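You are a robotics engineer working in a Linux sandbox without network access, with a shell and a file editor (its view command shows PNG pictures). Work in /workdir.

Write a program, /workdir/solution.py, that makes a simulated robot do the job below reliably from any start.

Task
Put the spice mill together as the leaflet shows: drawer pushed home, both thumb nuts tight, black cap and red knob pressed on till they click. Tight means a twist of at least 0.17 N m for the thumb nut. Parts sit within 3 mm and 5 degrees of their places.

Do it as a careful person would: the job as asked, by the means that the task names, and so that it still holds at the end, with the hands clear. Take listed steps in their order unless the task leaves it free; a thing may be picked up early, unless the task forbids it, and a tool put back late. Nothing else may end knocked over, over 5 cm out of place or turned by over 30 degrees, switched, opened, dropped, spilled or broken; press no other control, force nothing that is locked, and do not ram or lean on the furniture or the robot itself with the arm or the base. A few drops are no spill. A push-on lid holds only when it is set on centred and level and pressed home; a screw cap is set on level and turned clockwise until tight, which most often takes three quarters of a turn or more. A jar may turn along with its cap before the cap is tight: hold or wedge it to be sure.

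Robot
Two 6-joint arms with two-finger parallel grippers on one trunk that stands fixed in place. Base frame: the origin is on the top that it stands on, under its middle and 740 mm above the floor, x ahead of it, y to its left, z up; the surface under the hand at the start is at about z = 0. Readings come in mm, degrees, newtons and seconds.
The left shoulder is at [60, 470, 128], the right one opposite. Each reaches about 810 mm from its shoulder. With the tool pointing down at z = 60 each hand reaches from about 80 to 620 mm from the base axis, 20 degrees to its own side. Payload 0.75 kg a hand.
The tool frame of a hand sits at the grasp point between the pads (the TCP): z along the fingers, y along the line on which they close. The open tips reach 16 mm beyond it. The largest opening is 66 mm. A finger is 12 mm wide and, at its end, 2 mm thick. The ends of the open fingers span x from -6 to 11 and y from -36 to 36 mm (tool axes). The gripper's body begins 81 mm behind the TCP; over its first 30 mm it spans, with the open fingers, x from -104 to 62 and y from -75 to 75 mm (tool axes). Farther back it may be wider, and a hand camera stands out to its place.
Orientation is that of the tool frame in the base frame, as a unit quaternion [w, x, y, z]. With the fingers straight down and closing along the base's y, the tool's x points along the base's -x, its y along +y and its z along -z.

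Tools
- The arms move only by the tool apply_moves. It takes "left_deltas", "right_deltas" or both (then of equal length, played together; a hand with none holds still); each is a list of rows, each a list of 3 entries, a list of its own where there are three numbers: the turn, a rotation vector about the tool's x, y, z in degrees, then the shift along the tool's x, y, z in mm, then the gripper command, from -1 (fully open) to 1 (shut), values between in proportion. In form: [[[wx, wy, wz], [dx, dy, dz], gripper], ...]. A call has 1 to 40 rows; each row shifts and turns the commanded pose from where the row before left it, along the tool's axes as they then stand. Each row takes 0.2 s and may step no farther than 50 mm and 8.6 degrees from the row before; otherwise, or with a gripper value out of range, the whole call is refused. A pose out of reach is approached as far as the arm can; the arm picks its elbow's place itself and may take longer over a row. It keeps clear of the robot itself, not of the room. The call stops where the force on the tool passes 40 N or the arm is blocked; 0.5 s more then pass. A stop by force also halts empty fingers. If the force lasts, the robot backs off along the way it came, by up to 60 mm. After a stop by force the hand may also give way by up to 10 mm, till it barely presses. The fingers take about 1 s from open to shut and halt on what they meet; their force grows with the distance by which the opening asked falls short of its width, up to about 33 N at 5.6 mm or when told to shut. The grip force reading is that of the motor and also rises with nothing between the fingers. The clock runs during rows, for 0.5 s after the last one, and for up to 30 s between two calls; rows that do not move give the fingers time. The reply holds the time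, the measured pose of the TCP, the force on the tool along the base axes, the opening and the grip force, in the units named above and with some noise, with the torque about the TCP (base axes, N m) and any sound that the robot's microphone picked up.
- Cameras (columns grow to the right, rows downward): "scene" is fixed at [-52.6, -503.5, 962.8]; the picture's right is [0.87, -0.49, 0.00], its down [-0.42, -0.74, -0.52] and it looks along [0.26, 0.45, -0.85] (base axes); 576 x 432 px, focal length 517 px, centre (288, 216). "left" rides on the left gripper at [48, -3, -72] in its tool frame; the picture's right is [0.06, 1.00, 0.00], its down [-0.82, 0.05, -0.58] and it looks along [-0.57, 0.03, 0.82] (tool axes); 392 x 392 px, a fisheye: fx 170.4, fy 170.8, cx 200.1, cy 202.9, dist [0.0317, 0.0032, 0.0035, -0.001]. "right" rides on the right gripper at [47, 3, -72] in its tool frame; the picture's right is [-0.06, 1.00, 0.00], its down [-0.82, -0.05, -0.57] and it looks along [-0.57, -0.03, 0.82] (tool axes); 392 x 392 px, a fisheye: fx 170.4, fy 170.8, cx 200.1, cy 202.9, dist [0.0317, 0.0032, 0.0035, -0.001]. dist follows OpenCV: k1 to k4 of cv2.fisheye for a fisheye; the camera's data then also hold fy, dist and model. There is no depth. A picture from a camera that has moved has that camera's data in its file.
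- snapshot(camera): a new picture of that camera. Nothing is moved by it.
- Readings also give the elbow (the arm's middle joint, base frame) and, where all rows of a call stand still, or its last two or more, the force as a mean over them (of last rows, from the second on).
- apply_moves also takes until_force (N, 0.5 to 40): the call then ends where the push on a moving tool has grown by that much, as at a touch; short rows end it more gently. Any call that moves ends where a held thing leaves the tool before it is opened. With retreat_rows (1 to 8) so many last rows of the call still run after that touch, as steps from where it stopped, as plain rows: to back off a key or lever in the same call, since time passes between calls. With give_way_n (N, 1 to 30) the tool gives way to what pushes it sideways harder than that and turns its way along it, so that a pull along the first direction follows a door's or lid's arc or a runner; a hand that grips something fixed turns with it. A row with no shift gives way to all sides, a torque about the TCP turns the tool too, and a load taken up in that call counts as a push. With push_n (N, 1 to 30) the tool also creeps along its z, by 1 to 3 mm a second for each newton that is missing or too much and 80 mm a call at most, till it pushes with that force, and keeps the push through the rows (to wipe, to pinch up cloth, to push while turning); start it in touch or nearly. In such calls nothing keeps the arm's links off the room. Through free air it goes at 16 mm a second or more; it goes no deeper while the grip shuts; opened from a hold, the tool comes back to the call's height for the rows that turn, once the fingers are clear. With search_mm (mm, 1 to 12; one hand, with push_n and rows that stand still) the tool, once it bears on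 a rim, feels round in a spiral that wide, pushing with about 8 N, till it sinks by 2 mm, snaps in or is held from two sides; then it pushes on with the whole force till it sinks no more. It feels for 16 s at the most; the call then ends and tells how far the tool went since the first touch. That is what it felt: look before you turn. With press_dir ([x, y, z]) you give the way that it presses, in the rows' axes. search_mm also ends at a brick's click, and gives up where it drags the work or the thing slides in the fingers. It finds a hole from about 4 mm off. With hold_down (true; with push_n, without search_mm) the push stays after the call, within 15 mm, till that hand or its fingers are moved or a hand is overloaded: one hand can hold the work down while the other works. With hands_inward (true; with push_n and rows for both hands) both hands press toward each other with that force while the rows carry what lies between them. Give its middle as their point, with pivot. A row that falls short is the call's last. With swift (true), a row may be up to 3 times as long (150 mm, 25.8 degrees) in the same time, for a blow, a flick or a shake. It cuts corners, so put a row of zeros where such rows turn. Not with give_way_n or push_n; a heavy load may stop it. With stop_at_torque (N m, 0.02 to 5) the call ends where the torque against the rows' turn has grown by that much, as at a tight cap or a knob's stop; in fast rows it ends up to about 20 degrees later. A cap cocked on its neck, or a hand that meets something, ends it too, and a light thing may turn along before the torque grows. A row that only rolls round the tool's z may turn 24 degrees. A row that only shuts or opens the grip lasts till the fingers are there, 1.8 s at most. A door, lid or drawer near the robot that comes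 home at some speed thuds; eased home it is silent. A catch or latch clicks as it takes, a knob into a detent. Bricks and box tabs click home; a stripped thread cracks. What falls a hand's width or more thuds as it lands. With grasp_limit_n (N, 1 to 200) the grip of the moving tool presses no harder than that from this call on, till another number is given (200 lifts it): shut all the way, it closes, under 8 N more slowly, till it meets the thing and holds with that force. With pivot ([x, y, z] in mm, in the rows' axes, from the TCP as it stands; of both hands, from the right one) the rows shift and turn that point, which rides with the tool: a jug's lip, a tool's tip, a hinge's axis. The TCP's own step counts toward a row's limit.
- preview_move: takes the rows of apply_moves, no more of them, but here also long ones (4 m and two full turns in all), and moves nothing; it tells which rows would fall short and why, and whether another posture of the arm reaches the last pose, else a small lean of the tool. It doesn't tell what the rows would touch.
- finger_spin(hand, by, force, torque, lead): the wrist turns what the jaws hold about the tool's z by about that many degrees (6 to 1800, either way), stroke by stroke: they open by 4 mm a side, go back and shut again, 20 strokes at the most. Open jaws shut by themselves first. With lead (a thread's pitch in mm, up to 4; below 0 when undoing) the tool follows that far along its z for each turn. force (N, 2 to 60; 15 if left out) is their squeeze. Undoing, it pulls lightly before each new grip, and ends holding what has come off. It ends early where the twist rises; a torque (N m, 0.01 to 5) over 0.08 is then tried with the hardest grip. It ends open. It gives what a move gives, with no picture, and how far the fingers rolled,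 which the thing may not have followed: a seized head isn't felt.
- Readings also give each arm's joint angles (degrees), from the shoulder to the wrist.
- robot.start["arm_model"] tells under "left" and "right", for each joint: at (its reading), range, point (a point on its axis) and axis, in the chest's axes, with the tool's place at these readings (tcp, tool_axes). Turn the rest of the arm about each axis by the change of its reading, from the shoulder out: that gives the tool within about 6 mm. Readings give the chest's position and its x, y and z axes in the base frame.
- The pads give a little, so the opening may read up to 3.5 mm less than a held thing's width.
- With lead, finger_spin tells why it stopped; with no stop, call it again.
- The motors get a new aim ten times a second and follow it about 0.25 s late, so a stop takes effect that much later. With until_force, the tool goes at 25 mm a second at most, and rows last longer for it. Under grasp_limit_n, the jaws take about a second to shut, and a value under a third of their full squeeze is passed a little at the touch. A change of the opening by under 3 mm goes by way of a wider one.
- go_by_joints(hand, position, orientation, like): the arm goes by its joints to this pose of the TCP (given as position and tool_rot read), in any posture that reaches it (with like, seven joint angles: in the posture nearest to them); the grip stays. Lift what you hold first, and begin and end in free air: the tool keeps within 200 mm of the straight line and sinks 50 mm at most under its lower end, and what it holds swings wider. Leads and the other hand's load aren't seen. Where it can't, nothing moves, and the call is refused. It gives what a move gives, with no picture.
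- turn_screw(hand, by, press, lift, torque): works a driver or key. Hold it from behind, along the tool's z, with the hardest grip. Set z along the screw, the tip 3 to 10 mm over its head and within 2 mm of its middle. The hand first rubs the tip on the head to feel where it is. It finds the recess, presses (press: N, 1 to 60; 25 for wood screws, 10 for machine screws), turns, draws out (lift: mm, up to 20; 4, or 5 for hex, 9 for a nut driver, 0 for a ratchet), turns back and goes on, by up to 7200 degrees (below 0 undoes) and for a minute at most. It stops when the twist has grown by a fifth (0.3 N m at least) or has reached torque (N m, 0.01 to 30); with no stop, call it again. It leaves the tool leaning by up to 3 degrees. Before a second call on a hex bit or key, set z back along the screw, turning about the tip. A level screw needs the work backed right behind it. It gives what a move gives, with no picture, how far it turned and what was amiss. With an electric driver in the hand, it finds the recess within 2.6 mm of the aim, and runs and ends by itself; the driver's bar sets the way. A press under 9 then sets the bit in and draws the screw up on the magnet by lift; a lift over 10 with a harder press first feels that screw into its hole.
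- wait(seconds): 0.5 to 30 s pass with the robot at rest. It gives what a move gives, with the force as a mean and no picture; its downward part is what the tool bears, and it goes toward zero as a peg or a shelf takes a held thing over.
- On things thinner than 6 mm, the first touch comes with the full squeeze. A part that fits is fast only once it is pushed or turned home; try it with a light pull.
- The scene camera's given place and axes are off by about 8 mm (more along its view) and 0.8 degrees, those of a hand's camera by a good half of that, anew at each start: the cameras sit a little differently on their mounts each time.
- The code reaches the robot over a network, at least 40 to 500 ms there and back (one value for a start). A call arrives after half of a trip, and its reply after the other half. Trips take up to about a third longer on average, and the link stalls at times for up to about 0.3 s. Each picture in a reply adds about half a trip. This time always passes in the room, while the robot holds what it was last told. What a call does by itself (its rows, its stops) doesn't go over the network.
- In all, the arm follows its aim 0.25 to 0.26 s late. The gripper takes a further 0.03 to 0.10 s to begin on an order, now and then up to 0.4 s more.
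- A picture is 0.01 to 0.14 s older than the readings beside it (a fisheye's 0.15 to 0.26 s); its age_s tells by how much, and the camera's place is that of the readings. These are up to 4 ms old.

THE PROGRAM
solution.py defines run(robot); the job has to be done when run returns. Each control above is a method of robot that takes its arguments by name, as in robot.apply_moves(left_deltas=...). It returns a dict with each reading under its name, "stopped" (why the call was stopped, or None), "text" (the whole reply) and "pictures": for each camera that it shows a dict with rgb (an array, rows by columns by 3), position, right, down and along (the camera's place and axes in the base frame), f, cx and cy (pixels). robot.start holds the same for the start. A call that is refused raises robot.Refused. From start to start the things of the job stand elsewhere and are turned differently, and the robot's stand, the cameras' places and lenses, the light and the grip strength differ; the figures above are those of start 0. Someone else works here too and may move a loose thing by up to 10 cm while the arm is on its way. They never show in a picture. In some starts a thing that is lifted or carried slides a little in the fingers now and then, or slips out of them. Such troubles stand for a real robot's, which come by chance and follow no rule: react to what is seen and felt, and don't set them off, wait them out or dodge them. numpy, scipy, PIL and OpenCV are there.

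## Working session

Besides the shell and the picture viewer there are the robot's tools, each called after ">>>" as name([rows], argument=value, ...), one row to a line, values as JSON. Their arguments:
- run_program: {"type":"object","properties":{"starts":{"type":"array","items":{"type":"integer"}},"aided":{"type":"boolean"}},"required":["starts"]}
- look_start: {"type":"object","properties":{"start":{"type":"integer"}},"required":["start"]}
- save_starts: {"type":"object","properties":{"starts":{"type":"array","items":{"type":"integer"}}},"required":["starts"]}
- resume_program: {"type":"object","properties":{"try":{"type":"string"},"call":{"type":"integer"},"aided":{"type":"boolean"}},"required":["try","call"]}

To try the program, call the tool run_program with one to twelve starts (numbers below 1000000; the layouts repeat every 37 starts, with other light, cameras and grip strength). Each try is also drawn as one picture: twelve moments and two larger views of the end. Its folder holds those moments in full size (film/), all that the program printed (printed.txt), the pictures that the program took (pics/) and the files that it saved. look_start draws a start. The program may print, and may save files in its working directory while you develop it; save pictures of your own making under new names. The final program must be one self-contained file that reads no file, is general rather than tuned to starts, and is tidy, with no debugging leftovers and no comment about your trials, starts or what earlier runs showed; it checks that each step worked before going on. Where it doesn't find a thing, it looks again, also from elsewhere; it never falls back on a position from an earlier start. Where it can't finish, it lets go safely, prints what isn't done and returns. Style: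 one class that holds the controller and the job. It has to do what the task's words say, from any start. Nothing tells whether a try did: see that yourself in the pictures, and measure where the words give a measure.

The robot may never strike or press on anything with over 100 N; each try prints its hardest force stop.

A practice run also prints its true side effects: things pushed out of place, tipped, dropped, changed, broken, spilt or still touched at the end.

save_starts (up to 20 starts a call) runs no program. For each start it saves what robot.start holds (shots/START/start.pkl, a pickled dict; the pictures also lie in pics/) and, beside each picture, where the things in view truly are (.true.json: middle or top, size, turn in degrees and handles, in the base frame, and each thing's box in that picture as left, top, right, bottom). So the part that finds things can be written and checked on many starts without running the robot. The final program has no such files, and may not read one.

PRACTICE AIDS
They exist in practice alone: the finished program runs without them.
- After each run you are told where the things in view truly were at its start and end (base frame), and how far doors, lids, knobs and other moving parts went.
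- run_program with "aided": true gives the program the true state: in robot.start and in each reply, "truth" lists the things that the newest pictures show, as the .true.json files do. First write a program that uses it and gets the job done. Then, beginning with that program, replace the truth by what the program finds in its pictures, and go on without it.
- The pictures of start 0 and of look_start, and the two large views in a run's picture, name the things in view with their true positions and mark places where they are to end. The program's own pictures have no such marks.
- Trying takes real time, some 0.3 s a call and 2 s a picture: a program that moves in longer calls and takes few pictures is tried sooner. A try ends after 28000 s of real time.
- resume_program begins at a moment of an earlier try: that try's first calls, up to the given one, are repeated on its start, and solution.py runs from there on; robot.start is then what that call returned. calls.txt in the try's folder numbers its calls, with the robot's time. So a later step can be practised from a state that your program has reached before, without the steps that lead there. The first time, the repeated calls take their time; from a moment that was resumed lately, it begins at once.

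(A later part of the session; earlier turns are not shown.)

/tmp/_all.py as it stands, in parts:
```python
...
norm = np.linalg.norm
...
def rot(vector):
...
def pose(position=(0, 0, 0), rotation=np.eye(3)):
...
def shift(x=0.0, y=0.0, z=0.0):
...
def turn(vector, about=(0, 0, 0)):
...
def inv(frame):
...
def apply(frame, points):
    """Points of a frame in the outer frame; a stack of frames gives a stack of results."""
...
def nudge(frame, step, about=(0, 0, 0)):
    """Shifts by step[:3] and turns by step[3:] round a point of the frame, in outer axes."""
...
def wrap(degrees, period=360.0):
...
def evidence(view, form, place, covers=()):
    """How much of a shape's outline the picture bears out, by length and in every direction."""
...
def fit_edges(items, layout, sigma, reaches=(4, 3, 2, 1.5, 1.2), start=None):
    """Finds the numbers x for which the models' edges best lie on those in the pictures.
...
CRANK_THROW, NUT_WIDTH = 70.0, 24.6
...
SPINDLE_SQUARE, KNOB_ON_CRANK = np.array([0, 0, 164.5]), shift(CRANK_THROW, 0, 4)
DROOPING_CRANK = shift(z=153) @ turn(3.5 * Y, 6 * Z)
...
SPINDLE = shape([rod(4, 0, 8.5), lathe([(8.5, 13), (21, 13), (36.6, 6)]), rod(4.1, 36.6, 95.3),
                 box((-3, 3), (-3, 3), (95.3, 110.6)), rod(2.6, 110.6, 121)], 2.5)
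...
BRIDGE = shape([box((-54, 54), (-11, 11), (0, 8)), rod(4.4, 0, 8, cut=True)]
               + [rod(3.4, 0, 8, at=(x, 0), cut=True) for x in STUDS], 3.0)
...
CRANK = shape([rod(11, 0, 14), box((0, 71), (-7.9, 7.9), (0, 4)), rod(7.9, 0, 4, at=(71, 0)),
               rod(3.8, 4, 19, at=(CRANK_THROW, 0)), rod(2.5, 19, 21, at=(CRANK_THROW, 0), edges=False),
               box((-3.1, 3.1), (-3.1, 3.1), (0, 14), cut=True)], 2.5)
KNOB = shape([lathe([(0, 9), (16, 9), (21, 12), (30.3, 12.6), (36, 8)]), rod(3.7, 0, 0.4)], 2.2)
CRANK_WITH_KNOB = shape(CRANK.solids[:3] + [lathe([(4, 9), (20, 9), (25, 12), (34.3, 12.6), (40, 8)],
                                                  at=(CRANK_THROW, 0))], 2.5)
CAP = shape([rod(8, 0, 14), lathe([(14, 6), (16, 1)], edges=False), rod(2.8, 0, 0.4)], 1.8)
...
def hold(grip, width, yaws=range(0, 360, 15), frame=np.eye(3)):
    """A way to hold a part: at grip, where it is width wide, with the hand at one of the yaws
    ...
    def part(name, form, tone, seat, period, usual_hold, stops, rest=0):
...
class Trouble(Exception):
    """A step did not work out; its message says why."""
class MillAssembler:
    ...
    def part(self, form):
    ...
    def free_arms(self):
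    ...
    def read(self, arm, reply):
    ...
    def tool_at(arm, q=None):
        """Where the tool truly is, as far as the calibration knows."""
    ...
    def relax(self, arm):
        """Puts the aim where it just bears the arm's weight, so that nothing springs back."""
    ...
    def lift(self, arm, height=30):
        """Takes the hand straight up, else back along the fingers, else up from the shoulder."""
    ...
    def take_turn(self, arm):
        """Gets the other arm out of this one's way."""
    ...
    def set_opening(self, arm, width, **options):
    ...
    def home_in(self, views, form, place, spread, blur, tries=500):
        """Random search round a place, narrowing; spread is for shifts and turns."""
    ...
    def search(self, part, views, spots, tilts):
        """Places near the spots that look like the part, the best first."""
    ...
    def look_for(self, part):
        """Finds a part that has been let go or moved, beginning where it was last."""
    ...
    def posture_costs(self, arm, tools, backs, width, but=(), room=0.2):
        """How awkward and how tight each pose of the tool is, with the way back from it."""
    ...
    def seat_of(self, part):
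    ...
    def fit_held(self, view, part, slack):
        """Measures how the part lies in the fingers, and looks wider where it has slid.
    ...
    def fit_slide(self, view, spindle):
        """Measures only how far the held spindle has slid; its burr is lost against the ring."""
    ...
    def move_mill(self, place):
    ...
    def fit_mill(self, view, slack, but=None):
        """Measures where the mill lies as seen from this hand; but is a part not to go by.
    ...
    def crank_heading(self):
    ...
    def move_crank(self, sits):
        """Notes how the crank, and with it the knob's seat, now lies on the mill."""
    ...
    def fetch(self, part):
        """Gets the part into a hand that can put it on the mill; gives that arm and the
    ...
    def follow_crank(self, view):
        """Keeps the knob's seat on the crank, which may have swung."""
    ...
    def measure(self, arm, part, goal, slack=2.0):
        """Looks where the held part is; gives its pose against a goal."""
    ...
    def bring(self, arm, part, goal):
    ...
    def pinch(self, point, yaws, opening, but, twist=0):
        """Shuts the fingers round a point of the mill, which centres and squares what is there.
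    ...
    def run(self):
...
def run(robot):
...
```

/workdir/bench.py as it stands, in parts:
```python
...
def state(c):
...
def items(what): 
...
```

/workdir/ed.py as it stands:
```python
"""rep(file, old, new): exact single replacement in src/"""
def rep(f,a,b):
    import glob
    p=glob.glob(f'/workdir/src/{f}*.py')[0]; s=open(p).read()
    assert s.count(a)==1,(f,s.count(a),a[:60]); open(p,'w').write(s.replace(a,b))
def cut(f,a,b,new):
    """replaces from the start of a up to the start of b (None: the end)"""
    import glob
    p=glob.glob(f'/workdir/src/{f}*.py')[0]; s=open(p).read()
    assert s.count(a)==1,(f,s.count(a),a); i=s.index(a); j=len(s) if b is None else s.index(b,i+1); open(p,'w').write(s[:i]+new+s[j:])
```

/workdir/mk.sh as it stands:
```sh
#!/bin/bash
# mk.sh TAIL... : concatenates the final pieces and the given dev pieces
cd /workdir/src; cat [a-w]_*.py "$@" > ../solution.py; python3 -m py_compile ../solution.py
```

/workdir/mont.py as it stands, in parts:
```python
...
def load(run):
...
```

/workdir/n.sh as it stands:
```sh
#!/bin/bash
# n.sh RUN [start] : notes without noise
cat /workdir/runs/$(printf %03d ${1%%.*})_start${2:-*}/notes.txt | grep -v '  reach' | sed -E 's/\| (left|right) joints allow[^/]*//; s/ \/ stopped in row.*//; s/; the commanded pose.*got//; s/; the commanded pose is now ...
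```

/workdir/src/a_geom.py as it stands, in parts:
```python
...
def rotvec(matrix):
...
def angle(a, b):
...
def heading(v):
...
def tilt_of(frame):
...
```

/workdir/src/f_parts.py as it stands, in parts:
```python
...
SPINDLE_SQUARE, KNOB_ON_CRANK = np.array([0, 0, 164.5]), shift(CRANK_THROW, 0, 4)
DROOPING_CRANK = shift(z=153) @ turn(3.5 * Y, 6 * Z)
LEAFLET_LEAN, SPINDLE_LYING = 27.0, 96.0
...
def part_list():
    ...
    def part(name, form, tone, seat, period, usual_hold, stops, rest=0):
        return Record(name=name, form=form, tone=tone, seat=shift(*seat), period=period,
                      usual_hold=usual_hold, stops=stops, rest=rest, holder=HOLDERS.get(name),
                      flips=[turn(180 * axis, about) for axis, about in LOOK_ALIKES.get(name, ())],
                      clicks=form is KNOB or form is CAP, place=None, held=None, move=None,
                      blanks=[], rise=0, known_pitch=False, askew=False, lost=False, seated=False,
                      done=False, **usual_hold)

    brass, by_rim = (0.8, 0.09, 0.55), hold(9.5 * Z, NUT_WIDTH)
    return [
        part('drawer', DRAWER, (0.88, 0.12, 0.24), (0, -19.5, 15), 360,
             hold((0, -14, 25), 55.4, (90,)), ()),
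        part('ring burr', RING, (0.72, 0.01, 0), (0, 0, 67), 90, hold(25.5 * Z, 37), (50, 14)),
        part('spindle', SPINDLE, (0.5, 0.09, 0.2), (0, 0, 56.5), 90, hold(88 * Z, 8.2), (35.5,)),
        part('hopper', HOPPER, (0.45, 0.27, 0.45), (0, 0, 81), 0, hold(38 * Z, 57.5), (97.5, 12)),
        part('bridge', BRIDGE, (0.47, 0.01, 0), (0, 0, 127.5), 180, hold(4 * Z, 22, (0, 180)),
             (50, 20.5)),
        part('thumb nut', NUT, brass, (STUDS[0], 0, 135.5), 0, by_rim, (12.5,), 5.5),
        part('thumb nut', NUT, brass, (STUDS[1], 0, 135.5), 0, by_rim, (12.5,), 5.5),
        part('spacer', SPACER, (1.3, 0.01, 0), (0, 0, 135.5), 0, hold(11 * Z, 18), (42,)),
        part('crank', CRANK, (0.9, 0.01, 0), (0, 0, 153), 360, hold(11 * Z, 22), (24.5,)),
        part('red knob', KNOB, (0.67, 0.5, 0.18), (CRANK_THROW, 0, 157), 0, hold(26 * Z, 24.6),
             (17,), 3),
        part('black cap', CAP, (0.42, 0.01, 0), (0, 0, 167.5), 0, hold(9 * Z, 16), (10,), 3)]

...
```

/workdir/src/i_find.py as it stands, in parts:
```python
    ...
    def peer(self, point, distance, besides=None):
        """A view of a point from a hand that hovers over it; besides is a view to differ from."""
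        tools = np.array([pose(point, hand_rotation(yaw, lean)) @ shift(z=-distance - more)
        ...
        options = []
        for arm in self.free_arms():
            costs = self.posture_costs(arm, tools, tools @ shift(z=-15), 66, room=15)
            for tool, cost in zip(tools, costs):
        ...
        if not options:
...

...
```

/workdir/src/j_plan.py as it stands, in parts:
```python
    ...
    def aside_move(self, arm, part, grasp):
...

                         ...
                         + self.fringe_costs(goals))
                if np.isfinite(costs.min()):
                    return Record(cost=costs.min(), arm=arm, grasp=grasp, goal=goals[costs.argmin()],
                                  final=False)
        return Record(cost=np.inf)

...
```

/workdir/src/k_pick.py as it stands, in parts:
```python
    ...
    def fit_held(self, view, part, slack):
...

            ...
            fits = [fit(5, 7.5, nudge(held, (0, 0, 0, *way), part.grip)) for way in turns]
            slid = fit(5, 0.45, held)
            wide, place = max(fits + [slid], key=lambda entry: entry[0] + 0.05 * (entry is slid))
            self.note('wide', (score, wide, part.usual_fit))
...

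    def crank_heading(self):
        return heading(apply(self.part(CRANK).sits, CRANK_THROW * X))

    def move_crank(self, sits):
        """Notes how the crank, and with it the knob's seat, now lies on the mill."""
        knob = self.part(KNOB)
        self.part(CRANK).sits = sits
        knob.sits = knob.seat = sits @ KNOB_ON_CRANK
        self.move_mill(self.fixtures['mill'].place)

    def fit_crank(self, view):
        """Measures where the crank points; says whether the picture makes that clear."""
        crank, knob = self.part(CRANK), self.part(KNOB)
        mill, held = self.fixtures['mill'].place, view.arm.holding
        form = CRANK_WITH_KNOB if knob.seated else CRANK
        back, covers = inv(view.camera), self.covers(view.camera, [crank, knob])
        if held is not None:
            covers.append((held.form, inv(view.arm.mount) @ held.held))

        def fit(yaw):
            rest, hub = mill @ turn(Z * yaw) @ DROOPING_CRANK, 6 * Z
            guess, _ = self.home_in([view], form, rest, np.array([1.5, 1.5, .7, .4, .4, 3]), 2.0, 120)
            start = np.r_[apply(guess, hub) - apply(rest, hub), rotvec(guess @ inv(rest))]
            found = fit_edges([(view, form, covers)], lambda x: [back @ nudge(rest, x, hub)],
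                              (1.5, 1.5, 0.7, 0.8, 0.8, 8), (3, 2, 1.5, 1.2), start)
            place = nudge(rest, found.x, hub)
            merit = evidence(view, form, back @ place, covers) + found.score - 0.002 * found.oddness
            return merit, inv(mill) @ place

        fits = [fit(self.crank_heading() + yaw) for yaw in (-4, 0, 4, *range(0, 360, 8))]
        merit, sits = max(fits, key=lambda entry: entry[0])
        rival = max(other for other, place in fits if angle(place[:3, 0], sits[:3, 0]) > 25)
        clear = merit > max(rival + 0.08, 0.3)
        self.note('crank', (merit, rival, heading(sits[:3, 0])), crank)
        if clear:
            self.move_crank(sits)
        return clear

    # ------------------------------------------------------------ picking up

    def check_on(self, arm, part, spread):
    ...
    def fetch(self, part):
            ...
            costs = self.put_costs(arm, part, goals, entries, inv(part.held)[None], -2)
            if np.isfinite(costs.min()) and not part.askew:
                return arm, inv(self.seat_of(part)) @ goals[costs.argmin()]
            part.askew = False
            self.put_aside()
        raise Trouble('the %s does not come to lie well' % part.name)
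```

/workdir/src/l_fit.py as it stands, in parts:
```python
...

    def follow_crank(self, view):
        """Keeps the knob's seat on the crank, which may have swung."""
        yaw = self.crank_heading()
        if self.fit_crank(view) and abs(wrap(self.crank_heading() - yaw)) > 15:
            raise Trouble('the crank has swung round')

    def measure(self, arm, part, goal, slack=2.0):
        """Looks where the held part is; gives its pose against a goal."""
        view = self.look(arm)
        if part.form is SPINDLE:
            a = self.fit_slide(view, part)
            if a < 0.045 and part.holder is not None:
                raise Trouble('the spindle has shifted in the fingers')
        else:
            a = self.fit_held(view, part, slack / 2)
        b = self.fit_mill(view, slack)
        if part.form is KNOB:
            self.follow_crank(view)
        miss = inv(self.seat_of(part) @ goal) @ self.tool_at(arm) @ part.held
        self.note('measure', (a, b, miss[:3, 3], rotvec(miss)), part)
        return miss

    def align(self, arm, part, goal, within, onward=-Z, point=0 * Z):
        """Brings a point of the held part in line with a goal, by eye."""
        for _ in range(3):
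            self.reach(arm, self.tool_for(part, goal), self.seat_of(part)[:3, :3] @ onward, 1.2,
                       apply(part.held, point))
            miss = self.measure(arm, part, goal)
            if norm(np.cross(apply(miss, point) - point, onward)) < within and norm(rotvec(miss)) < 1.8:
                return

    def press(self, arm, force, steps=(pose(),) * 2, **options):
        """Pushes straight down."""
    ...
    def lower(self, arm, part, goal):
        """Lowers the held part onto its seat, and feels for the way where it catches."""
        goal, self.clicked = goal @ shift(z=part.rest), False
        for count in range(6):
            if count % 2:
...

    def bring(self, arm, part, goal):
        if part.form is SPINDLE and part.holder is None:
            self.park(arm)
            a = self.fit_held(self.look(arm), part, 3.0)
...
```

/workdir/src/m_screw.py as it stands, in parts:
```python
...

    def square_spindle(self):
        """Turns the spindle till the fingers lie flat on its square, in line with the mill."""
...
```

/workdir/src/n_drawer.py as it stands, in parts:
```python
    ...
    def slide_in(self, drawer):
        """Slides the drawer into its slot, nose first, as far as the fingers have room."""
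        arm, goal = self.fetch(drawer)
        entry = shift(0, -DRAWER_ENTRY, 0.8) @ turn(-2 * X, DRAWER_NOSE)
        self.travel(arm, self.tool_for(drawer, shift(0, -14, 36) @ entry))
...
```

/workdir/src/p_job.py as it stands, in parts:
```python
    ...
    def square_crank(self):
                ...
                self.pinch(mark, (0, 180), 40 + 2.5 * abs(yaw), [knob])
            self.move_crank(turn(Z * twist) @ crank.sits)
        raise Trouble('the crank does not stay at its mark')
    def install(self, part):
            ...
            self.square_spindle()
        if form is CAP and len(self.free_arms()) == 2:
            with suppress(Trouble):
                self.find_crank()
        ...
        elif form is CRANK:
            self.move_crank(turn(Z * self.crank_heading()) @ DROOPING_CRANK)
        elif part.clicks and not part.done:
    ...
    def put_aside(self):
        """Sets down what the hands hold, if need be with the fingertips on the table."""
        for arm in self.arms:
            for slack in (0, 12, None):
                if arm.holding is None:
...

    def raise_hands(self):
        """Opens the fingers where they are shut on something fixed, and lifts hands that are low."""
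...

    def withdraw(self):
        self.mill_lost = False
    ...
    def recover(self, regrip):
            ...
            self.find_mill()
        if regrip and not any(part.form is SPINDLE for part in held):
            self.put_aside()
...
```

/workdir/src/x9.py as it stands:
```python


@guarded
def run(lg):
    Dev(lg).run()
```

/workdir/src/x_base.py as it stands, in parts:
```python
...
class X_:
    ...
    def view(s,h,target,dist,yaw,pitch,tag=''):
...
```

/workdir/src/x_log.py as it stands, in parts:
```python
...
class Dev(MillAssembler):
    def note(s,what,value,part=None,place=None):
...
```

```bash
cd /workdir; cat > b_knob.py <<'EOF'
from bench import *
import collections
R=collections.defaultdict(list)
def local(m,view,sig,reaches):
    crank=m.part(CRANK); knob=m.part(KNOB); mill=m.fixtures['mill'].place; back=inv(view.camera)
    covers=m.covers(view.camera,[crank,knob])+[(KNOB,inv(view.arm.mount)@knob.held)]
    rest=mill@crank.sits
    f=fit_edges([(view,CRANK,covers)],lambda x:[back@nudge(rest,x,6*Z)],sig,reaches)
    return nudge(rest,f.x,6*Z),f.score
for c in items('knob measure'):
    l=c['l']; T={t['name']:t for t in l['truth'] or []}
    if not all(k in T for k in('mill crank','spice mill body','crank knob')): continue
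    b=T['spice mill body']; M=pose([*b['centre'][:2],0],rot(Z*b['yaw']))@shift(0,27.5)
    ty=wrap(T['mill crank']['yaw']-b['yaw']); pin=apply(inv(M),T['mill crank']['centre'])+rot(Z*ty)@(36*X); kn=apply(inv(M),T['crank knob']['centre'])
    out={}
    for meth in 'AB':
        m,p,v=state(c); v.arm.holding=p; p.held=l['mount']@l['shapes'][-1][1]; p.place=None; crank=m.part(CRANK)
        if abs(wrap(m.crank_heading()-ty))>6: break
        m.move_crank(turn(Z*m.crank_heading())@DROOPING_CRANK)
        if meth=='A':
            asm=m.assembly; m.assembly=lambda view,place,but: asm(view,place,[] if len(but)==3 else but)
        try: m.fit_mill(v,2)
        except Trouble: print('lost',c['run'],c['i'],meth); break
        mill=m.fixtures['mill'].place; K=apply(v.camera@inv(l['mount'])@p.held,KNOB.middle)
        err=lambda C: (mill[:3,:3].T@(K-apply(C,CRANK_THROW*X+9*Z))-(kn-pin))[:2]
        out[meth]=err(mill@crank.sits)
        out[meth+'l']=err(local(m,v,(1,1,.5,.5,.5,1.5),(3,2,1.5,1.2))[0])
        out[meth+'t']=err(local(m,v,(.5,.5,.3,.3,.3,.7),(2,1.5,1.2))[0])
    else:
        for k,e in out.items(): R[k].append(e)
        R['run'].append(c['run'])
runs=R.pop('run'); print(len(runs),len(set(runs)))
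for k,e in R.items():
    e=np.array(e); d=norm(e-np.median(e,0),axis=1); print(k,np.median(e,0),np.percentile(d,[50,75,90,97,100]),[r for r,x in zip(runs,d) if x>3])
EOF
timeout 560 python3 b_knob.py
```

```text
108 23
A [ 0.85 -0.02] [1.39 2.31 3.47 4.07 6.5 ] ['37.14', '37.14', '37.2', '37.2', '37.2', '37.2', '37.2', '41.12', '41.16', '42.30', '42.30', '42.30', '42.30', '42.31', '42.31', '42.31', '42.31']
Al [ 0.83 -0.11] [1.31 2.07 3.03 4.02 5.3 ] ['37.14', '37.14', '37.2', '37.2', '37.2', '41.12', '42.30', '42.30', '42.30', '42.30', '42.31', '42.32']
At [ 0.89 -0.1 ] [1.29 2.03 3.33 4.04 5.16] ['37.14', '37.14', '37.2', '37.2', '37.2', '37.2', '37.2', '41.12', '41.16', '42.30', '42.30', '42.30', '42.30', '42.31', '42.32']
B [0.95 0.21] [1.27 2.4  3.19 3.49 6.5 ] ['37.2', '41.12', '41.16', '41.22', '41.22', '41.22', '41.8', '42.30', '42.30', '42.30', '42.31', '42.31', '42.31', '42.31']
Bl [ 0.77 -0.05] [1.17 1.79 2.34 3.66 4.19] ['37.2', '42.30', '42.30', '42.30', '42.31']
Bt [ 0.88 -0.17] [1.14 1.7  2.37 3.62 4.39] ['37.2', '41.16', '42.30', '42.30', '42.30', '42.30', '42.31']
```

```bash
cd /workdir; cat > /tmp/br.py <<'EOF'
import glob,re
for f in sorted(glob.glob('runs/0[34][0-9]_*/notes.txt')):
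    t=open(f).read(); run=f.split('/')[1]
    if int(run[:3])<35: continue
    m=re.search(r'===== bridge(.*?)(CHECKPOINT|END)',t,re.S)
    if not m: continue
    o=[]
    for l in m[1].split('\n'):
        if 'bridge measure' in l:
            v=re.search(r'measure (\S+) (\S+) \[(.*?)\] \[(.*?)\]',l); tr=re.search(r'true\[(.*?)\] y(\S+) t(\S+)',l)
            if tr:
                x,y,z=map(float,tr[1].split()); yaw=(float(tr[2])+90)%180-90
                if z<165: o.append('(%.0f,%.0f,%.0f|%.0f,%s)'%(x,y,z-131,yaw,tr[3]))
        elif 'search_mm' in l: o.append('S')
        elif 'TROUBLE' in l: o.append('T')
        elif 'until_force' in l: o.append('F' if 'STOP None' not in l else 'f')
    print(run.replace('_start','.'),' '.join(o)[:200])
EOF
python3 /tmp/br.py
```

```text
035.15 (-1,-0,20|0,1) (-2,-0,24|0,1) (0,0,25|0,0) f (1,0,1|0,1)
035.19 (2,0,24|0,1) (3,-2,25|0,1) (2,-0,25|0,0) F (2,0,22|0,4) S (0,-0,1|1,1)
035.4 (1,1,22|-1,2) (2,-0,24|-1,2) (1,0,23|-1,1) f (1,0,1|-1,1)
035.9 (0,0,23|1,1) (-1,-0,23|0,1) (0,-0,24|0,1) f (0,-0,1|1,2)
036.0 T T T T T T T T
036.1 T T T T T T T T
036.10 T T T T T T T T
036.3 T T T T T T T T
036.6 T T T T T T T T
036.9 T T
037.13 (1,-0,24|-1,1) (1,0,24|-1,0) (2,0,25|0,1) f (-1,-1,1|-1,1)
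037.14 (-4,2,21|0,1) (-4,-1,25|0,2) (-5,-1,24|0,3) F (-2,1,21|0,2) S (1,1,1|0,0)
037.19 (2,-0,21|0,1) f (4,-0,21|0,3) S (-0,-0,1|0,2)
037.2 (-1,1,25|0,0) (2,1,25|1,1) (1,3,25|1,1) f (0,1,1|0,0)
037.23 (-1,1,23|0,1) (1,1,24|1,2) (1,1,24|1,2) f (1,1,21|2,1) S (0,-2,12|2,12) f (-1,1,7|0,7) S (-0,-0,1|0,1)
037.5 (1,-1,24|0,1) (1,-0,24|0,1) (1,1,23|0,0) F (1,1,1|0,1)
037.7 (2,-1,25|0,1) (2,-1,25|0,1) f (0,-1,1|0,1)
038.11 (-1,1,25|0,1) (1,1,24|0,1) (0,2,23|0,0) f (-0,0,1|0,1)
038.12 (1,-0,22|0,1) (0,1,22|0,1) (-0,2,22|0,0) F (-0,-0,1|0,0)
038.17 (0,0,25|0,1) (-1,0,25|0,1) f (0,-1,1|0,0)
038.18 T (-1,0,22|0,0) (0,1,24|0,1) (0,-0,24|0,0) F (-1,0,1|0,1)
038.8 (1,0,23|0,1) (-1,2,23|0,1) (-0,2,24|0,2) f (0,1,1|0,2)
039.20 (2,0,24|0,1) (1,-1,23|0,1) (1,0,24|0,1) F (-0,-0,1|0,1)
039.21 (-0,-0,23|0,0) (0,1,22|0,0) (0,1,24|0,0) f (2,0,1|0,0)
039.22 (2,0,28|0,9) (3,-1,21|0,9) (1,-3,26|0,9) f (1,-3,19|0,21) T T T T T T T T
039.25 (0,0,23|0,1) (2,2,24|0,0) (1,2,23|0,0) F (4,3,21|0,3) S (-0,-1,1|0,4)
039.26 (-1,-0,23|0,0) (-1,-1,25|0,1) f (0,-1,1|0,0)
041.12 (-0,-0,25|0,1) (2,-0,24|0,0) (2,-0,24|0,1) f (0,1,1|0,0)
041.16 (1,1,23|-1,1) (2,2,22|0,1) F (2,2,20|0,1) S (1,1,1|0,0)
041.22 (-0,-0,24|0,1) f (0,1,1|0,0)
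041.24 (-2,-1,24|0,2) (-1,-1,25|0,2) (0,-1,25|0,2) f (-0,1,1|0,2)
041.5 (1,1,21|0,0) (-0,1,22|0,1) (1,1,23|0,1) F (1,-0,1|-1,2)
041.8 (-0,-1,24|0,0) (1,-0,26|0,0) (1,-1,22|0,1) f (1,1,1|0,1)
042.27 (0,0,22|0,2) (-0,-0,22|0,1) (1,-0,22|0,1) F (-0,-0,20|0,2) S (-1,-1,1|0,0)
042.28 (1,0,21|0,1) (0,2,25|0,1) (1,2,25|0,1) F (3,0,21|0,0) S (1,-2,13|2,11) F (1,-2,13|2,12) S (1,-0,1|0,3)
042.29 (1,0,23|0,0) T T T F T f T T T T
042.30 (2,-0,23|0,1) (1,0,22|0,0) (-0,1,22|0,0) f (1,1,1|0,1)
042.31 (0,1,22|0,2) (-0,3,24|-1,2) f (-0,3,21|0,1) S (0,0,1|0,0)
042.32 (0,1,24|0,0) (2,-0,24|0,1) f (2,-0,1|0,1)
```

```bash
cd /workdir; for f in runs/04[12]_*/notes.txt; do grep -A1 ' wide ' $f | grep -v '^--' | paste - - | sed -E 's/^[0-9]+ p[0-9]+ [0-9]+s +//; s/\t[0-9]+ p[0-9]+ [0-9]+s//; s/measure ([0-9.]+) ([0-9.]+) \[[^]]*\] \[[^]]*\]/m/; s/  +/ /g' | awk -v r=${f:5:11} '{if ($3>$2+0.06) print r, $0}' | cut -c1-150; done; grep -c ' wide ' runs/04[12]_*/notes.txt | tr '\n' ' '
```

```text
041_start16 wide 0.26 0.40 0.44 red knob m held[ 3.4 -0. 6.5] ax[15.5 3.4] true[ 71.6 9.2 171. ] y-37 t7
041_start22 wide 0.11 0.23 0.28 thumb nut m held[-2.2 -0.3 8.4] ax[-46. -2.1] true[ 42. 0.4 142. ] y89 t0 true[-41.5 0.9 157. ] y-156 t2
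041_start22 wide 0.12 0.29 0.28 thumb nut m held[-11.1 -0.3 2.2] ax[-45.2 -0.9] true[ 41.8 1. 142. ] y88 t0 true[-42.3 1. 148. ] y-171 t0
041_start22 wide 0.08 0.16 0.27 crank held 0.16 held[ 3.1 0.5 11.9] ax[-16.5 -7.5] 
041_start22 wide 0.05 0.24 0.27 crank m held[ 4.6 0.1 10.9] ax[ 5.7 -3. ] true[ 39.7 -2.5 169. ] y1 t32
041_start24 wide 0.32 0.43 0.50 thumb nut m held[4.8 0.2 9.8] ax[-23.7 -2.1] true[ 40.6 1.4 152. ] y-54 t4 true[-42.6 0.1 142. ] y179 t0
041_start24 wide 0.10 0.19 0.29 crank held 0.19 held[8.2 0.2 5.8] ax[-10.8 -5.1] 
041_start5/ wide 0.30 0.41 0.45 thumb nut m held[ 3.4 -0. 9. ] ax[-6.7 -0.1] true[-41.9 0.3 142. ] y-94 t0 true[ 43. 1.6 171. ] y-173 t1
041_start5/ wide 0.29 0.45 0.44 red knob m held[ 4. -0.1 8.5] ax[28.2 -2.1] true[ 68.2 4.3 179. ] y8 t23
041_start5/ wide 0.26 0.43 0.46 red knob m held[2. 0. 6.4] ax[9.2 0.1] true[ 65.9 -22.3 183. ] y159 t7
041_start8/ wide 0.17 0.39 0.39 thumb nut m held[4.2 0.2 0. ] ax[-10.2 -0.5] true[-41.9 0.3 142. ] y-170 t0 true[ 41.2 0.3 149. ] y-164 t1
042_start27 wide 0.16 0.25 0.29 crank m held[4.7 0.5 5. ] ax[-48.9 0.4] true[ 32. 1.2 198. ] y-1 t1
042_start27 wide 0.03 0.36 0.29 crank m held[ 3.9 0.4 -0.3] ax[-48.1 1.8] true[ 44.2 1. 172. ] y-1 t4
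042_start28 wide 0.21 0.42 0.59 bridge m held[ 2.8 -0.1 6. ] ax[-13.1 0.8] true[ 1. -1.5 144. ] y-178 t11
042_start28 wide 0.27 0.42 0.59 bridge m held[3.3 0.1 5.4] ax[-3.5 -0.3] true[ 1. -0.5 132. ] y-180 t3
042_start29 wide 0.05 0.42 0.63 bridge m held[0.2 0.2 1.2] ax[-29.2 8.6] true[ -4.2 -5.9 173. ] y179 t30
042_start29 wide 0.15 0.46 0.48 bridge m held[3.6 0.1 9.6] ax[40.8 -1. ] true[ -4.1 -11. 165. ] y-176 t35
042_start29 wide 0.03 0.48 0.48 bridge m held[ 9.5 0.1 -4.3] ax[15.1 0.3] true[ -7. -1.4 172. ] y-2 t31
042_start29 wide 0.02 0.41 0.48 bridge m held[ 6.1 -0.3 -12.4] ax[-17.5 -3.8] true[ -8.5 0.3 170. ] y1 t35
042_start29 wide 0.03 0.35 0.48 bridge m held[ 8.7 -0.3 -10.9] ax[-50.9 -3.6] true[ -8.7 -2.9 171. ] y-3 t33
042_start29 wide 0.25 0.40 0.48 reach [ 1.39 -1.12 0.96]
042_start29 wide 0.07 0.16 0.42 bridge m held[-4.7 -0.1 14.3] ax[-5.5 3. ] true[-11.4 -11.9 187. ] y179 t32
042_start30 wide 0.28 0.35 0.42 spacer m held[ 0.2 -0.3 7.7] ax[26.5 0.6] true[ -0.5 -0. 144. ] y-18 t0
042_start30 wide 0.34 0.48 0.67 crank crank 0.20 0.11 -1.16 true[ 36.9 1.3 163. ] y-1 t10
042_start30 wide 0.26 0.53 0.67 crank crank 0.33 0.12 -12.53 true[ 36. -7.6 161. ] y-13 t5
042_start31 wide 0.13 0.30 0.33 ring burr m held[ 4.2 -0.1 11.1] ax[ 9.9 -0.2] true[-0.4 -0.3 80. ] y89 t0
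042_start31 wide 0.22 0.29 0.32 crank m held[ 3.2 -0.1 10.3] ax[16.8 2.3] true[ 34. -2.8 204. ] y0 t1
042_start31 wide 0.22 0.33 0.32 crank m held[ 0.9 -0.4 13.3] ax[12.6 2.8] true[ 34. 0.4 162. ] y1 t3
042_start32 wide 0.18 0.30 0.41 spacer m held[ 6.9 -0.2 24.3] ax[-4.6 -0.6] true[ 0.5 0.6 144. ] y11 t0
runs/041_start12/notes.txt:4 runs/041_start16/notes.txt:5 runs/041_start22/notes.txt:12 runs/041_start24/notes.txt:12 runs/041_start5/notes.txt:15 runs/041_start8/notes.txt:5 runs/042_start27/notes.txt:2 runs/042_start28/notes.txt:4 runs/042_start29/notes.txt:18 runs/042_start30/notes.txt:8 runs/042_start31/notes.txt:4 runs/042_start32/notes.txt:3 
```

```bash
cd /workdir; W=175 ./n.sh 42 29 | sed -n '/===== bridge/,$p' | grep -vE 'check|close_in|shut|wide|first|second' | head -60; cat > /tmp/sp.py <<'EOF'
from off import *
import re
for f in sorted(glob.glob('runs/04[12]_*/notes.txt')):
    run=f.split('/')[1]; r,s=run.split('_start'); d=load(f'{int(r)}.{s}'); o=[]
    for l in open(f):
        m=re.match(r'\d+ p(\d+) \S+ bridge measure',l)
        if m:
            T={t['name']:t for t in d['log'][int(m[1])]['truth'] or []}
            if 'burr spindle' in T: o.append(T['burr spindle']['tilt'])
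    print(run,o)
EOF
PYTHONPATH=. python3 /tmp/sp.py
```

```text
===== bridge
250 p81 426s plan 0.93 left True -0.00
264 p85 444s bridge held 0.65 held[ 2.9 0.1 10.4] ax[-0.2 0.1] 
266 p86 449s bridge measure 0.49 0.38 [-2.85 -2.22 65.93] [ 1.22 0.17 -0.43] held[ 2.8 0.1 10.2] ax[-0.4 0.8] true[ -1.8 -2.4 197. ] y-180 t2
270 p87 454s bridge measure 0.51 0.41 [ 0.89 -0.09 -0.93] [ 0.4 0.57 -0.33] held[ 2.8 0.1 10.1] ax[-0.5 1.2] true[ 0.7 0.1 183. ] y-180 t1
274 p88 459s bridge measure 0.51 0.38 [-0.75 0.54 -0.27] [ 0.3 -0.54 -0.12] held[ 2.8 0.1 10.1] ax[-0.5 1.4] true[ 0.5 1.1 183. ] y-180 t1
278 p89 465s bridge measure 0.53 0.40 [1.21 0.41 1.6 ] [-0.35 0.75 -0.04] held[ 2.9 0.1 10.1] ax[-0.5 1.4] true[ 1.7 0.3 186. ] y-180 t0
282 p90 470s bridge measure 0.51 0.30 [-1.99 0.94 -2.36] [-0.66 -2.16 0.3 ] held[ 2.8 0.1 10.2] ax[-0.4 1.5] true[ 0.7 0.1 154. ] y-180 t0
290 p91 481s bridge measure 0.42 0.44 [-3.25 -7.23 19.77] [ 7.55 -29.86 0.57] held[0.2 0.2 1.2] ax[-29.2 8.6] true[ -4.2 -5.9 173. ] y179 t30
293 p91 486s TROUBLE the bridge slipped out of the fingers
===== bridge
355 p118 619s plan 2.11 left True -10.00
368 p122 641s bridge held 0.59 held[ 3. 0.1 13.4] ax[10. -0.3] 
370 p123 650s bridge measure 0.53 0.49 [ 0.03 2.43 63.52] [-0.88 -0.03 0.13] held[ 2.9 0. 13.3] ax[10. -0.1] true[ 2.3 2.5 194. ] y-180 t1
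374 p124 654s bridge measure 0.50 0.45 [-0.07 0.86 -1.4 ] [-0.14 -0.05 0.04] held[ 3. 0. 13.3] ax[10. -0.] true[ 1.7 0.3 182. ] y-180 t1
381 p125 662s bridge measure 0.50 0.45 [ 0.07 0.43 -0.78] [ 0.22 -0.1 -0.04] held[ 3. 0. 13.3] ax[10.1 0. ] true[ 1.7 0.3 183. ] y-180 t1
389 p126 673s bridge measure 0.46 0.38 [ -3.95 -10.38 10.09] [ 0.88 -36.35 3.92] held[3.6 0.1 9.6] ax[40.8 -1. ] true[ -4.1 -11. 165. ] y-176 t35
389 p126 673s TROUBLE the left hand cannot reach there
===== bridge
393 p127 684s bridge measure 0.54 0.28 [-0.15 -1.53 58.65] [ 0.49 -1.61 -0.57] held[3.7 0.1 9.7] ax[40.8 -1.5] true[ 2. -0.1 194. ] y0 t2
397 p128 689s bridge measure 0.54 0.36 [-1.1 1.57 1.78] [-0.43 -0.49 -0.5 ] held[3.7 0.1 9.7] ax[40.8 -1.6] true[ 1.5 -2.2 190. ] y0 t1
401 p129 694s bridge measure 0.53 0.31 [-1.07 0.11 1.32] [-0.19 -0.13 0.3 ] held[3.7 0.1 9.7] ax[40.8 -1.7] true[ 1. -0.3 187. ] y1 t1
405 p130 699s bridge measure 0.53 0.40 [ 0.05 0.27 -0.93] [ 0.16 -0.03 0.31] held[3.7 0.1 9.7] ax[40.8 -1.8] true[ 0. -0.6 185. ] y1 t1
415 p131 712s bridge measure 0.48 0.28 [ 6.02 4.97 17.61] [-4. 30.97 -1.3 ] held[ 9.5 0.1 -4.3] ax[15.1 0.3] true[ -7. -1.4 172. ] y-2 t31
421 p132 720s bridge measure 0.41 0.40 [ 6.03 0.54 16.69] [ 6.5 33.1 -1.72] held[ 6.1 -0.3 -12.4] ax[-17.5 -3.8] true[ -8.5 0.3 170. ] y1 t35
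429 p133 732s bridge measure 0.35 0.24 [0.09 0.71 5.67] [ 1.47 46.2 -3.41] held[ 8.7 -0.3 -10.9] ax[-50.9 -3.6] true[ -8.7 -2.9 171. ] y-3 t33
429 p133 732s TROUBLE the left hand cannot reach there
===== bridge
445 p136 765s plan 2.99 left True -0.00
461 p140 785s bridge held 0.54 held[ 2.8 0. 13.3] ax[-0. -0.1] true[ 13.6 145.9 33. ] y-162 t0
463 p141 789s bridge measure 0.50 0.37 [ 0.37 -1.13 64.23] [0.38 1.84 0.27] held[ 2.8 0. 13.4] ax[0.3 0.3] true[ 0.5 -2.5 195. ] y-179 t1
467 p142 795s bridge measure 0.50 0.36 [-0.97 1.07 -1.15] [ 0.01 -0.57 -0.39] held[ 2.8 0. 13.5] ax[0.2 0.2] true[ -0.2 0.4 183. ] y-180 t1
471 p143 800s bridge measure 0.54 0.38 [-0.69 -0.59 0.16] [-0.03 -0.28 -0.1 ] held[ 2.8 0. 13.3] ax[0. 0.1] true[ 0.3 -1.5 184. ] y-179 t0
475 p144 805s bridge measure 0.53 0.37 [-1.05 1.02 0.53] [-0.38 -0.22 0.16] held[ 2.7 0. 13.3] ax[-0. -0.] true[ 0. -0.6 185. ] y-179 t0
485 p145 819s bridge measure 0.12 0.14 [ 1.89 8.13 -8.13] [-3. 0.2 0.03] held[ 2.6 0.1 13.2] ax[-0.5 0.1] true[ -8.2 -0.7 180. ] y-179 t31
 call 491 {} STOP r4: the force on the tool passed its limit at 40 N (the readings are from after the stop) / stops so far: 1, the hardest at 40 N
495 p146 833s bridge measure 0.16 0.22 [-9.05 -8.5 7.34] [ 6.3 -5.73 -0.33] held[-4.7 -0.1 14.3] ax[-5.5 3. ] true[-11.4 -11.9 187. ] y179 t32
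503 p147 845s bridge measure 0.15 0.11 [ -7.85 -31.56 24.11] [ 7.46 -2.66 -1.05] held[-4.2 -0. 14. ] ax[-5.3 3.2] true[ -3.5 -6.7 192. ] y-177 t26
 call 504 {'until_force': 38} STOP r9: the force on the tool passed its limit at 40 N (the readings are from after the stop) / stops so far: 2, the hardest at 40 N
505 p148 848s bridge measure 0.16 0.12 [ -6.17 -39.66 54.58] [ 3.2 -1.46 -0.13] held[-3.2 -0.1 13.3] ax[-5.2 3.4] true[ -7.6 -6.8 193. ] y-176 t28
505 p148 848s TROUBLE the bridge comes down beside its seat
===== bridge
509 p149 854s bridge measure 0.15 0.21 [-1.44 3.15 66.76] [ 0.19 0.42 -0.07] held[-4.8 0.1 15.3] ax[-4.5 4. ] true[ -0.6 36.5 196. ] y-174 t27
513 p150 859s bridge measure 0.15 0.15 [ -1.77 -23.77 -10.17] [ 5.3 -0.81 -0.13] held[-5.7 0.1 15.8] ax[-4.8 4. ] true[ 0.7 31.7 184. ] y-174 t28
517 p151 864s bridge measure 0.15 0.18 [ -1.6 23.49 -24.38] [-5.35 -0.67 0.87] held[-6. 0.2 16.2] ax[-4.6 4.1] true[ 3.6 59.4 186. ] y-172 t29
524 p152 874s bridge measure 0.14 0.17 [ -1.83 12.4 -13.19] [ 1.93 -0.4 0.19] held[-5.6 0.1 16.2] ax[-4.3 4. ] true[ 6.2 38.3 215. ] y-175 t27
531 p153 884s bridge measure 0.16 0.12 [-1.65 1.84 -4.14] [-1.46 -0.54 0.21] held[-5.9 0.1 16.5] ax[-4.1 4.1] true[ 7.9 24.3 201. ] y-174 t27
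535 p154 890s bridge measure 0.15 0.11 [-1.23 2.38 -2.44] [-0.81 -0.42 0.2 ] held[-6. 0.1 16.6] ax[-4.1 4.1] true[ 10.6 21.9 206. ] y-175 t26
542 p155 900s bridge measure 0.13 0.10 [-1.61 2.42 -1.57] [-0.83 -0.89 0.19] held[-6.3 0.2 16.7] ax[-4.2 4. ] true[ 12.3 19.3 210. ] y-175 t25
 call 543 {'until_force': np.float64(10.354101966249685)} / stops so far: 2, the hardest at 40 N
544 p156 903s bridge measure 0.16 0.12 [-1.76 -1.84 2.17] [ 1.99 0.04 -1.22] held[-5.9 0.3 16.7] ax[-4. 4.1] true[ 11.9 13. 185. ] y-177 t24
548 p157 908s bridge inspect 0.04 [-0.26 -0.07 -0.16 0.02 0.22 -2. ] true[-48.9 70.2 11. ] y-178 t44
551 p158 916s bridge inspect 0.04 [-0.62 -0.88 1.73 0.36 -0.32 3.58] true[-48.9 70.2 11. ] y-178 t44
553 p159 920s bridge inspect 0.10 [-1.13 -1.13 0.5 0.22 -0.37 1.08] true[-48.9 70.2 11. ] y-178 t44
553 p159 920s TROUBLE the bridge is not on the mill
===== bridge
565 p164 950s TROUBLE no hand gets a hold of the bridge
===== bridge
571 p166 964s TROUBLE no hand gets a hold of the bridge
===== bridgeTraceback (most recent call last):
  File "/tmp/sp.py", line 1, in <module>
    from off import *
  File "/workdir/off.py", line 3, in <module>
    from mont import mont,load
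  File "/workdir/mont.py", line 1, in <module>
    import sys,pickle,cv2,numpy as np
ModuleNotFoundError: No module named 'cv2'
```

```bash
cd /workdir; cp /tmp/sp.py sp.py; python3 sp.py
```

```text
041_start12 [0, 0, 0, 0, 0, 0, 0, 0]
041_start16 [0, 0, 0, 0, 1, 1, 1, 0]
041_start22 [0, 0, 0, 0, 0, 0]
041_start24 [1, 1, 1, 2, 2, 1, 0]
041_start5 [0, 0, 0, 0, 0, 0, 0]
041_start8 [0, 0, 0, 0, 2, 2, 1, 1]
042_start27 [0, 0, 0, 0, 0, 0, 1, 0, 0]
042_start28 [0, 0, 0, 0, 1, 1, 1, 1, 1, 2, 0]
042_start29 [0, 0, 0, 0, 1, 5, 4, 4, 4, 7, 4, 4, 4, 4, 5, 5, 5, 5, 5, 5, 5, 3, 5, 6, 5, 4, 4, 4, 4, 4, 4, 4, 4]
042_start30 [0, 0, 0, 0, 0, 0, 0, 0]
042_start31 [0, 0, 0, 0, 2, 2, 2, 0]
042_start32 [0, 0, 1, 2, 1]
```

```bash
cd /workdir; cp -r src src_bak_2200; cat > /tmp/e.py <<'EOF'
from ed import *
cut('l_','    def follow_crank','    def measure','')
cut('l_','        if part.form is SPINDLE:\n            a = self.fit_slide','    def align','''        if part.form is SPINDLE:
            a = self.fit_slide(view, part)
            if a < 0.045 and part.holder is not None:
                raise Trouble('the spindle has shifted in the fingers')
        else:
            a = self.fit_held(view, part, slack / 2)
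            part.askew = a < (0.4 if part.form is BRIDGE else 0.25) * part.usual_fit
        b = self.fit_mill(view, slack)
        if part.form is KNOB:
            self.fit_pin(view, part)
        miss = inv(self.seat_of(part) @ goal) @ self.tool_at(arm) @ part.held
        self.note('measure', (a, b, miss[:3, 3], rotvec(miss)), part)
        return miss

    def check_straight(self, arm, part, goal):
        """Measures as above, and sees to it that the part has not turned in the fingers."""
        miss = self.measure(arm, part, goal)
        part.askew |= tilt_of(miss) > 13
        if part.askew:
            raise Trouble('the %s has turned in the fingers' % part.name)
        return miss

''')
rep('l_','''                       apply(part.held, point))
            miss = self.measure(arm, part, goal)''','''                       apply(part.held, point))
            miss = self.check_straight(arm, part, goal)''')
rep('l_','''        miss = self.measure(arm, part, goal)
        if tilt_of(miss) > 13:
            part.askew = part.form is not SPINDLE
            raise Trouble('the %s has turned in the fingers' % part.name)
        if norm''','''        miss = self.check_straight(arm, part, goal)
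        if norm''')
rep('l_','''        goal, self.clicked = goal @ shift(z=part.rest), False
        for count in range(6):''','''        goal, self.clicked, part.offered = goal @ shift(z=part.rest), False, True
        for count in range(8 if part.form is BRIDGE else 6):''')
rep('l_','''    def bring(self, arm, part, goal):
''','''    def bring(self, arm, part, goal):
        self.take_turn(arm)
''')
rep('l_','''            self.follow_crank(view)
            goal = part.seat''','''            self.fit_crank(view)
            goal = part.seat''')
rep('n_','''        arm, goal = self.fetch(drawer)
''','''        arm, goal = self.fetch(drawer)
''')
# crank
cut('k_','    def crank_heading','    # ------------------------------------------------------------ picking up','''    def crank_heading(self):
        return heading(apply(self.part(CRANK).sits, CRANK_THROW * X))

    def turn_crank(self, yaw):
        """Notes which way the crank, and with it the knob's seat, points on the mill."""
        crank, knob = self.part(CRANK), self.part(KNOB)
        crank.sits = turn(Z * yaw) @ DROOPING_CRANK
        knob.sits = knob.seat = crank.sits @ KNOB_ON_CRANK
        self.move_mill(self.fixtures['mill'].place)

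    def fit_crank(self, view):
        """Measures where the crank points; says whether the picture makes that clear."""
        crank, knob, mill = self.part(CRANK), self.part(KNOB), self.fixtures['mill'].place
        form = CRANK_WITH_KNOB if knob.seated else CRANK
        back, covers = inv(view.camera), self.covers(view.camera, [crank, knob])

        def fit(yaw):
            rest = mill @ turn(Z * yaw) @ DROOPING_CRANK
            guess, _ = self.home_in([view], form, rest, np.array([1.5, 1.5, .7, .4, .4, 3]), 2.0, 120)
            start = np.r_[apply(guess, HUB) - apply(rest, HUB), rotvec(guess @ inv(rest))]
            found = fit_edges([(view, form, covers)], lambda x: [back @ nudge(rest, x, HUB)],
                              (1.5, 1.5, 0.7, 0.8, 0.8, 8), (3, 2, 1.5, 1.2), start)
            place = nudge(rest, found.x, HUB)
            merit = evidence(view, form, back @ place, covers) + found.score - 0.002 * found.oddness
            return merit, heading(apply(inv(mill) @ place, CRANK_THROW * X))

        fits = [fit(self.crank_heading() + yaw) for yaw in (-4, 0, 4, *range(0, 360, 8))]
        merit, yaw = max(fits)
        rival = max(other for other, way in fits if abs(wrap(way - yaw)) > 25)
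        clear = merit > max(rival + 0.08, 0.3)
        self.note('crank', (merit, rival, yaw), crank)
        if clear:
            self.turn_crank(yaw)
        return clear

    def fit_pin(self, view, knob):
        """Measures the held knob's seat on the crank, which the knob and the fingers partly hide."""
        crank, back = self.part(CRANK), inv(view.camera) @ self.fixtures['mill'].place
        covers = self.covers(view.camera, [crank]) + [(KNOB, inv(view.arm.mount) @ knob.held)]
        found = fit_edges([(view, CRANK, covers)], lambda x: [back @ nudge(crank.sits, x, HUB)],
                          (1, 1, 0.5, 0.5, 0.5, 1.5), (3, 2, 1.5, 1.2))
        knob.seat = nudge(crank.sits, found.x, HUB) @ KNOB_ON_CRANK

''')
rep('f_','DROOPING_CRANK = shift(z=153) @ turn(3.5 * Y, 6 * Z)','HUB = 6 * Z\nDROOPING_CRANK = shift(z=153) @ turn(3.5 * Y, HUB)')
rep('f_','''blanks=[], rise=0, known_pitch=False, askew=False, lost=False, seated=False,
                      done=False, **usual_hold)''','''blanks=[], rise=0, known_pitch=False, askew=False, lost=False, offered=False,
                      seated=False, done=False, **usual_hold)''')
rep('f_','''hold(4 * Z, 22, (0, 180)),
             (50, 20.5)),''','''hold(4 * Z, 22, (0, 180)), (50,)),''')
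rep('k_','''            slid = fit(5, 0.45, held)
''','''            fits = [(wide - 0.002 * angle(place[:3, 2], part.held[:3, 2]), place)
                    for wide, place in fits]
            slid = fit(5, 0.45, held)
''')
rep('k_','''            if np.isfinite(costs.min()) and not part.askew:
                return arm, inv(self.seat_of(part)) @ goals[costs.argmin()]
            part.askew = False
''','''            if np.isfinite(costs.min()):
                return arm, inv(self.seat_of(part)) @ goals[costs.argmin()]
''')
rep('m_','''        for arm in self.arms:
            costs = self.posture_costs(arm, tools, backs, opening, but)''','''        for arm in self.free_arms():
            costs = self.posture_costs(arm, tools, backs, opening, but)''')
rep('m_','''    def square_spindle(self):''','''    def right_spindle(self):
        """Stands the spindle upright by pinching its head, this way and that."""
        for first in (0, 90, 0):
            with suppress(Trouble):
                self.pinch(SPINDLE_SQUARE, first + np.array([-25, 0, 25, 155, 180, 205]), 40,
                           [self.part(SPINDLE)])

    def square_spindle(self):''')
rep('p_','self.move_crank(turn(Z * twist) @ crank.sits)','self.turn_crank(yaw + twist)')
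rep('p_','self.move_crank(turn(Z * self.crank_heading()) @ DROOPING_CRANK)','self.turn_crank(self.crank_heading())')
rep('p_','''        if form is CAP and len(self.free_arms()) == 2:
''','''        if form is BRIDGE and part.offered:
            if part.lost:
                self.look_for(part)
            self.right_spindle()
        if part.clicks:
''')
cut('p_','    def raise_hands','    def withdraw','''    def way_up(self, arm):
        """How far a hand has to rise to be clear; a part may be threaded on the mill."""
        part = arm.holding
        if part is not None and part.stops:
            x, y, z = (inv(self.seat_of(part)) @ self.tool_at(arm) @ part.held)[:3, 3]
            if np.hypot(x, y) < 30:
                return max(part.stops[0] + 14 - z, 10)
        return 45 * (self.tool_at(arm)[2, 3] < 225)

    def raise_hands(self):
        """Opens the fingers where they are shut on something fixed, and lifts hands that are low."""
        for arm in filter(self.way_up, self.arms):
            self.relax(arm)
            if arm.holding is None and arm.grip == 1:
                self.set_opening(arm, min(arm.width + 9, 66))
            self.lift(arm, self.way_up(arm))

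''')
rep('p_','''        if regrip and not any(part.form is SPINDLE for part in held):''','''        if any((regrip or part.askew) and part.form is not SPINDLE for part in held):''')
EOF
PYTHONPATH=. python3 /tmp/e.py; grep -n "move_crank\|follow_crank" src/[a-w]_*.py; ./mk.sh x_log.py x9.py; sed -n 1,95p src/a_geom.py | grep -n "def "
```

```text
21:def unit(v):
25:def rot(vector):
32:def rotvec(matrix):
36:def pose(position=(0, 0, 0), rotation=np.eye(3)):
42:def shift(x=0.0, y=0.0, z=0.0):
46:def turn(vector, about=(0, 0, 0)):
51:def inv(frame):
56:def apply(frame, points):
62:def nudge(frame, step, about=(0, 0, 0)):
67:def angle(a, b):
71:def swing(a, b):
76:def heading(v):
80:def wrap(degrees, period=360.0):
84:def hand_rotation(yaw, lean=0.0):
89:def between(a, b, share):
94:def tilt_of(frame):
```

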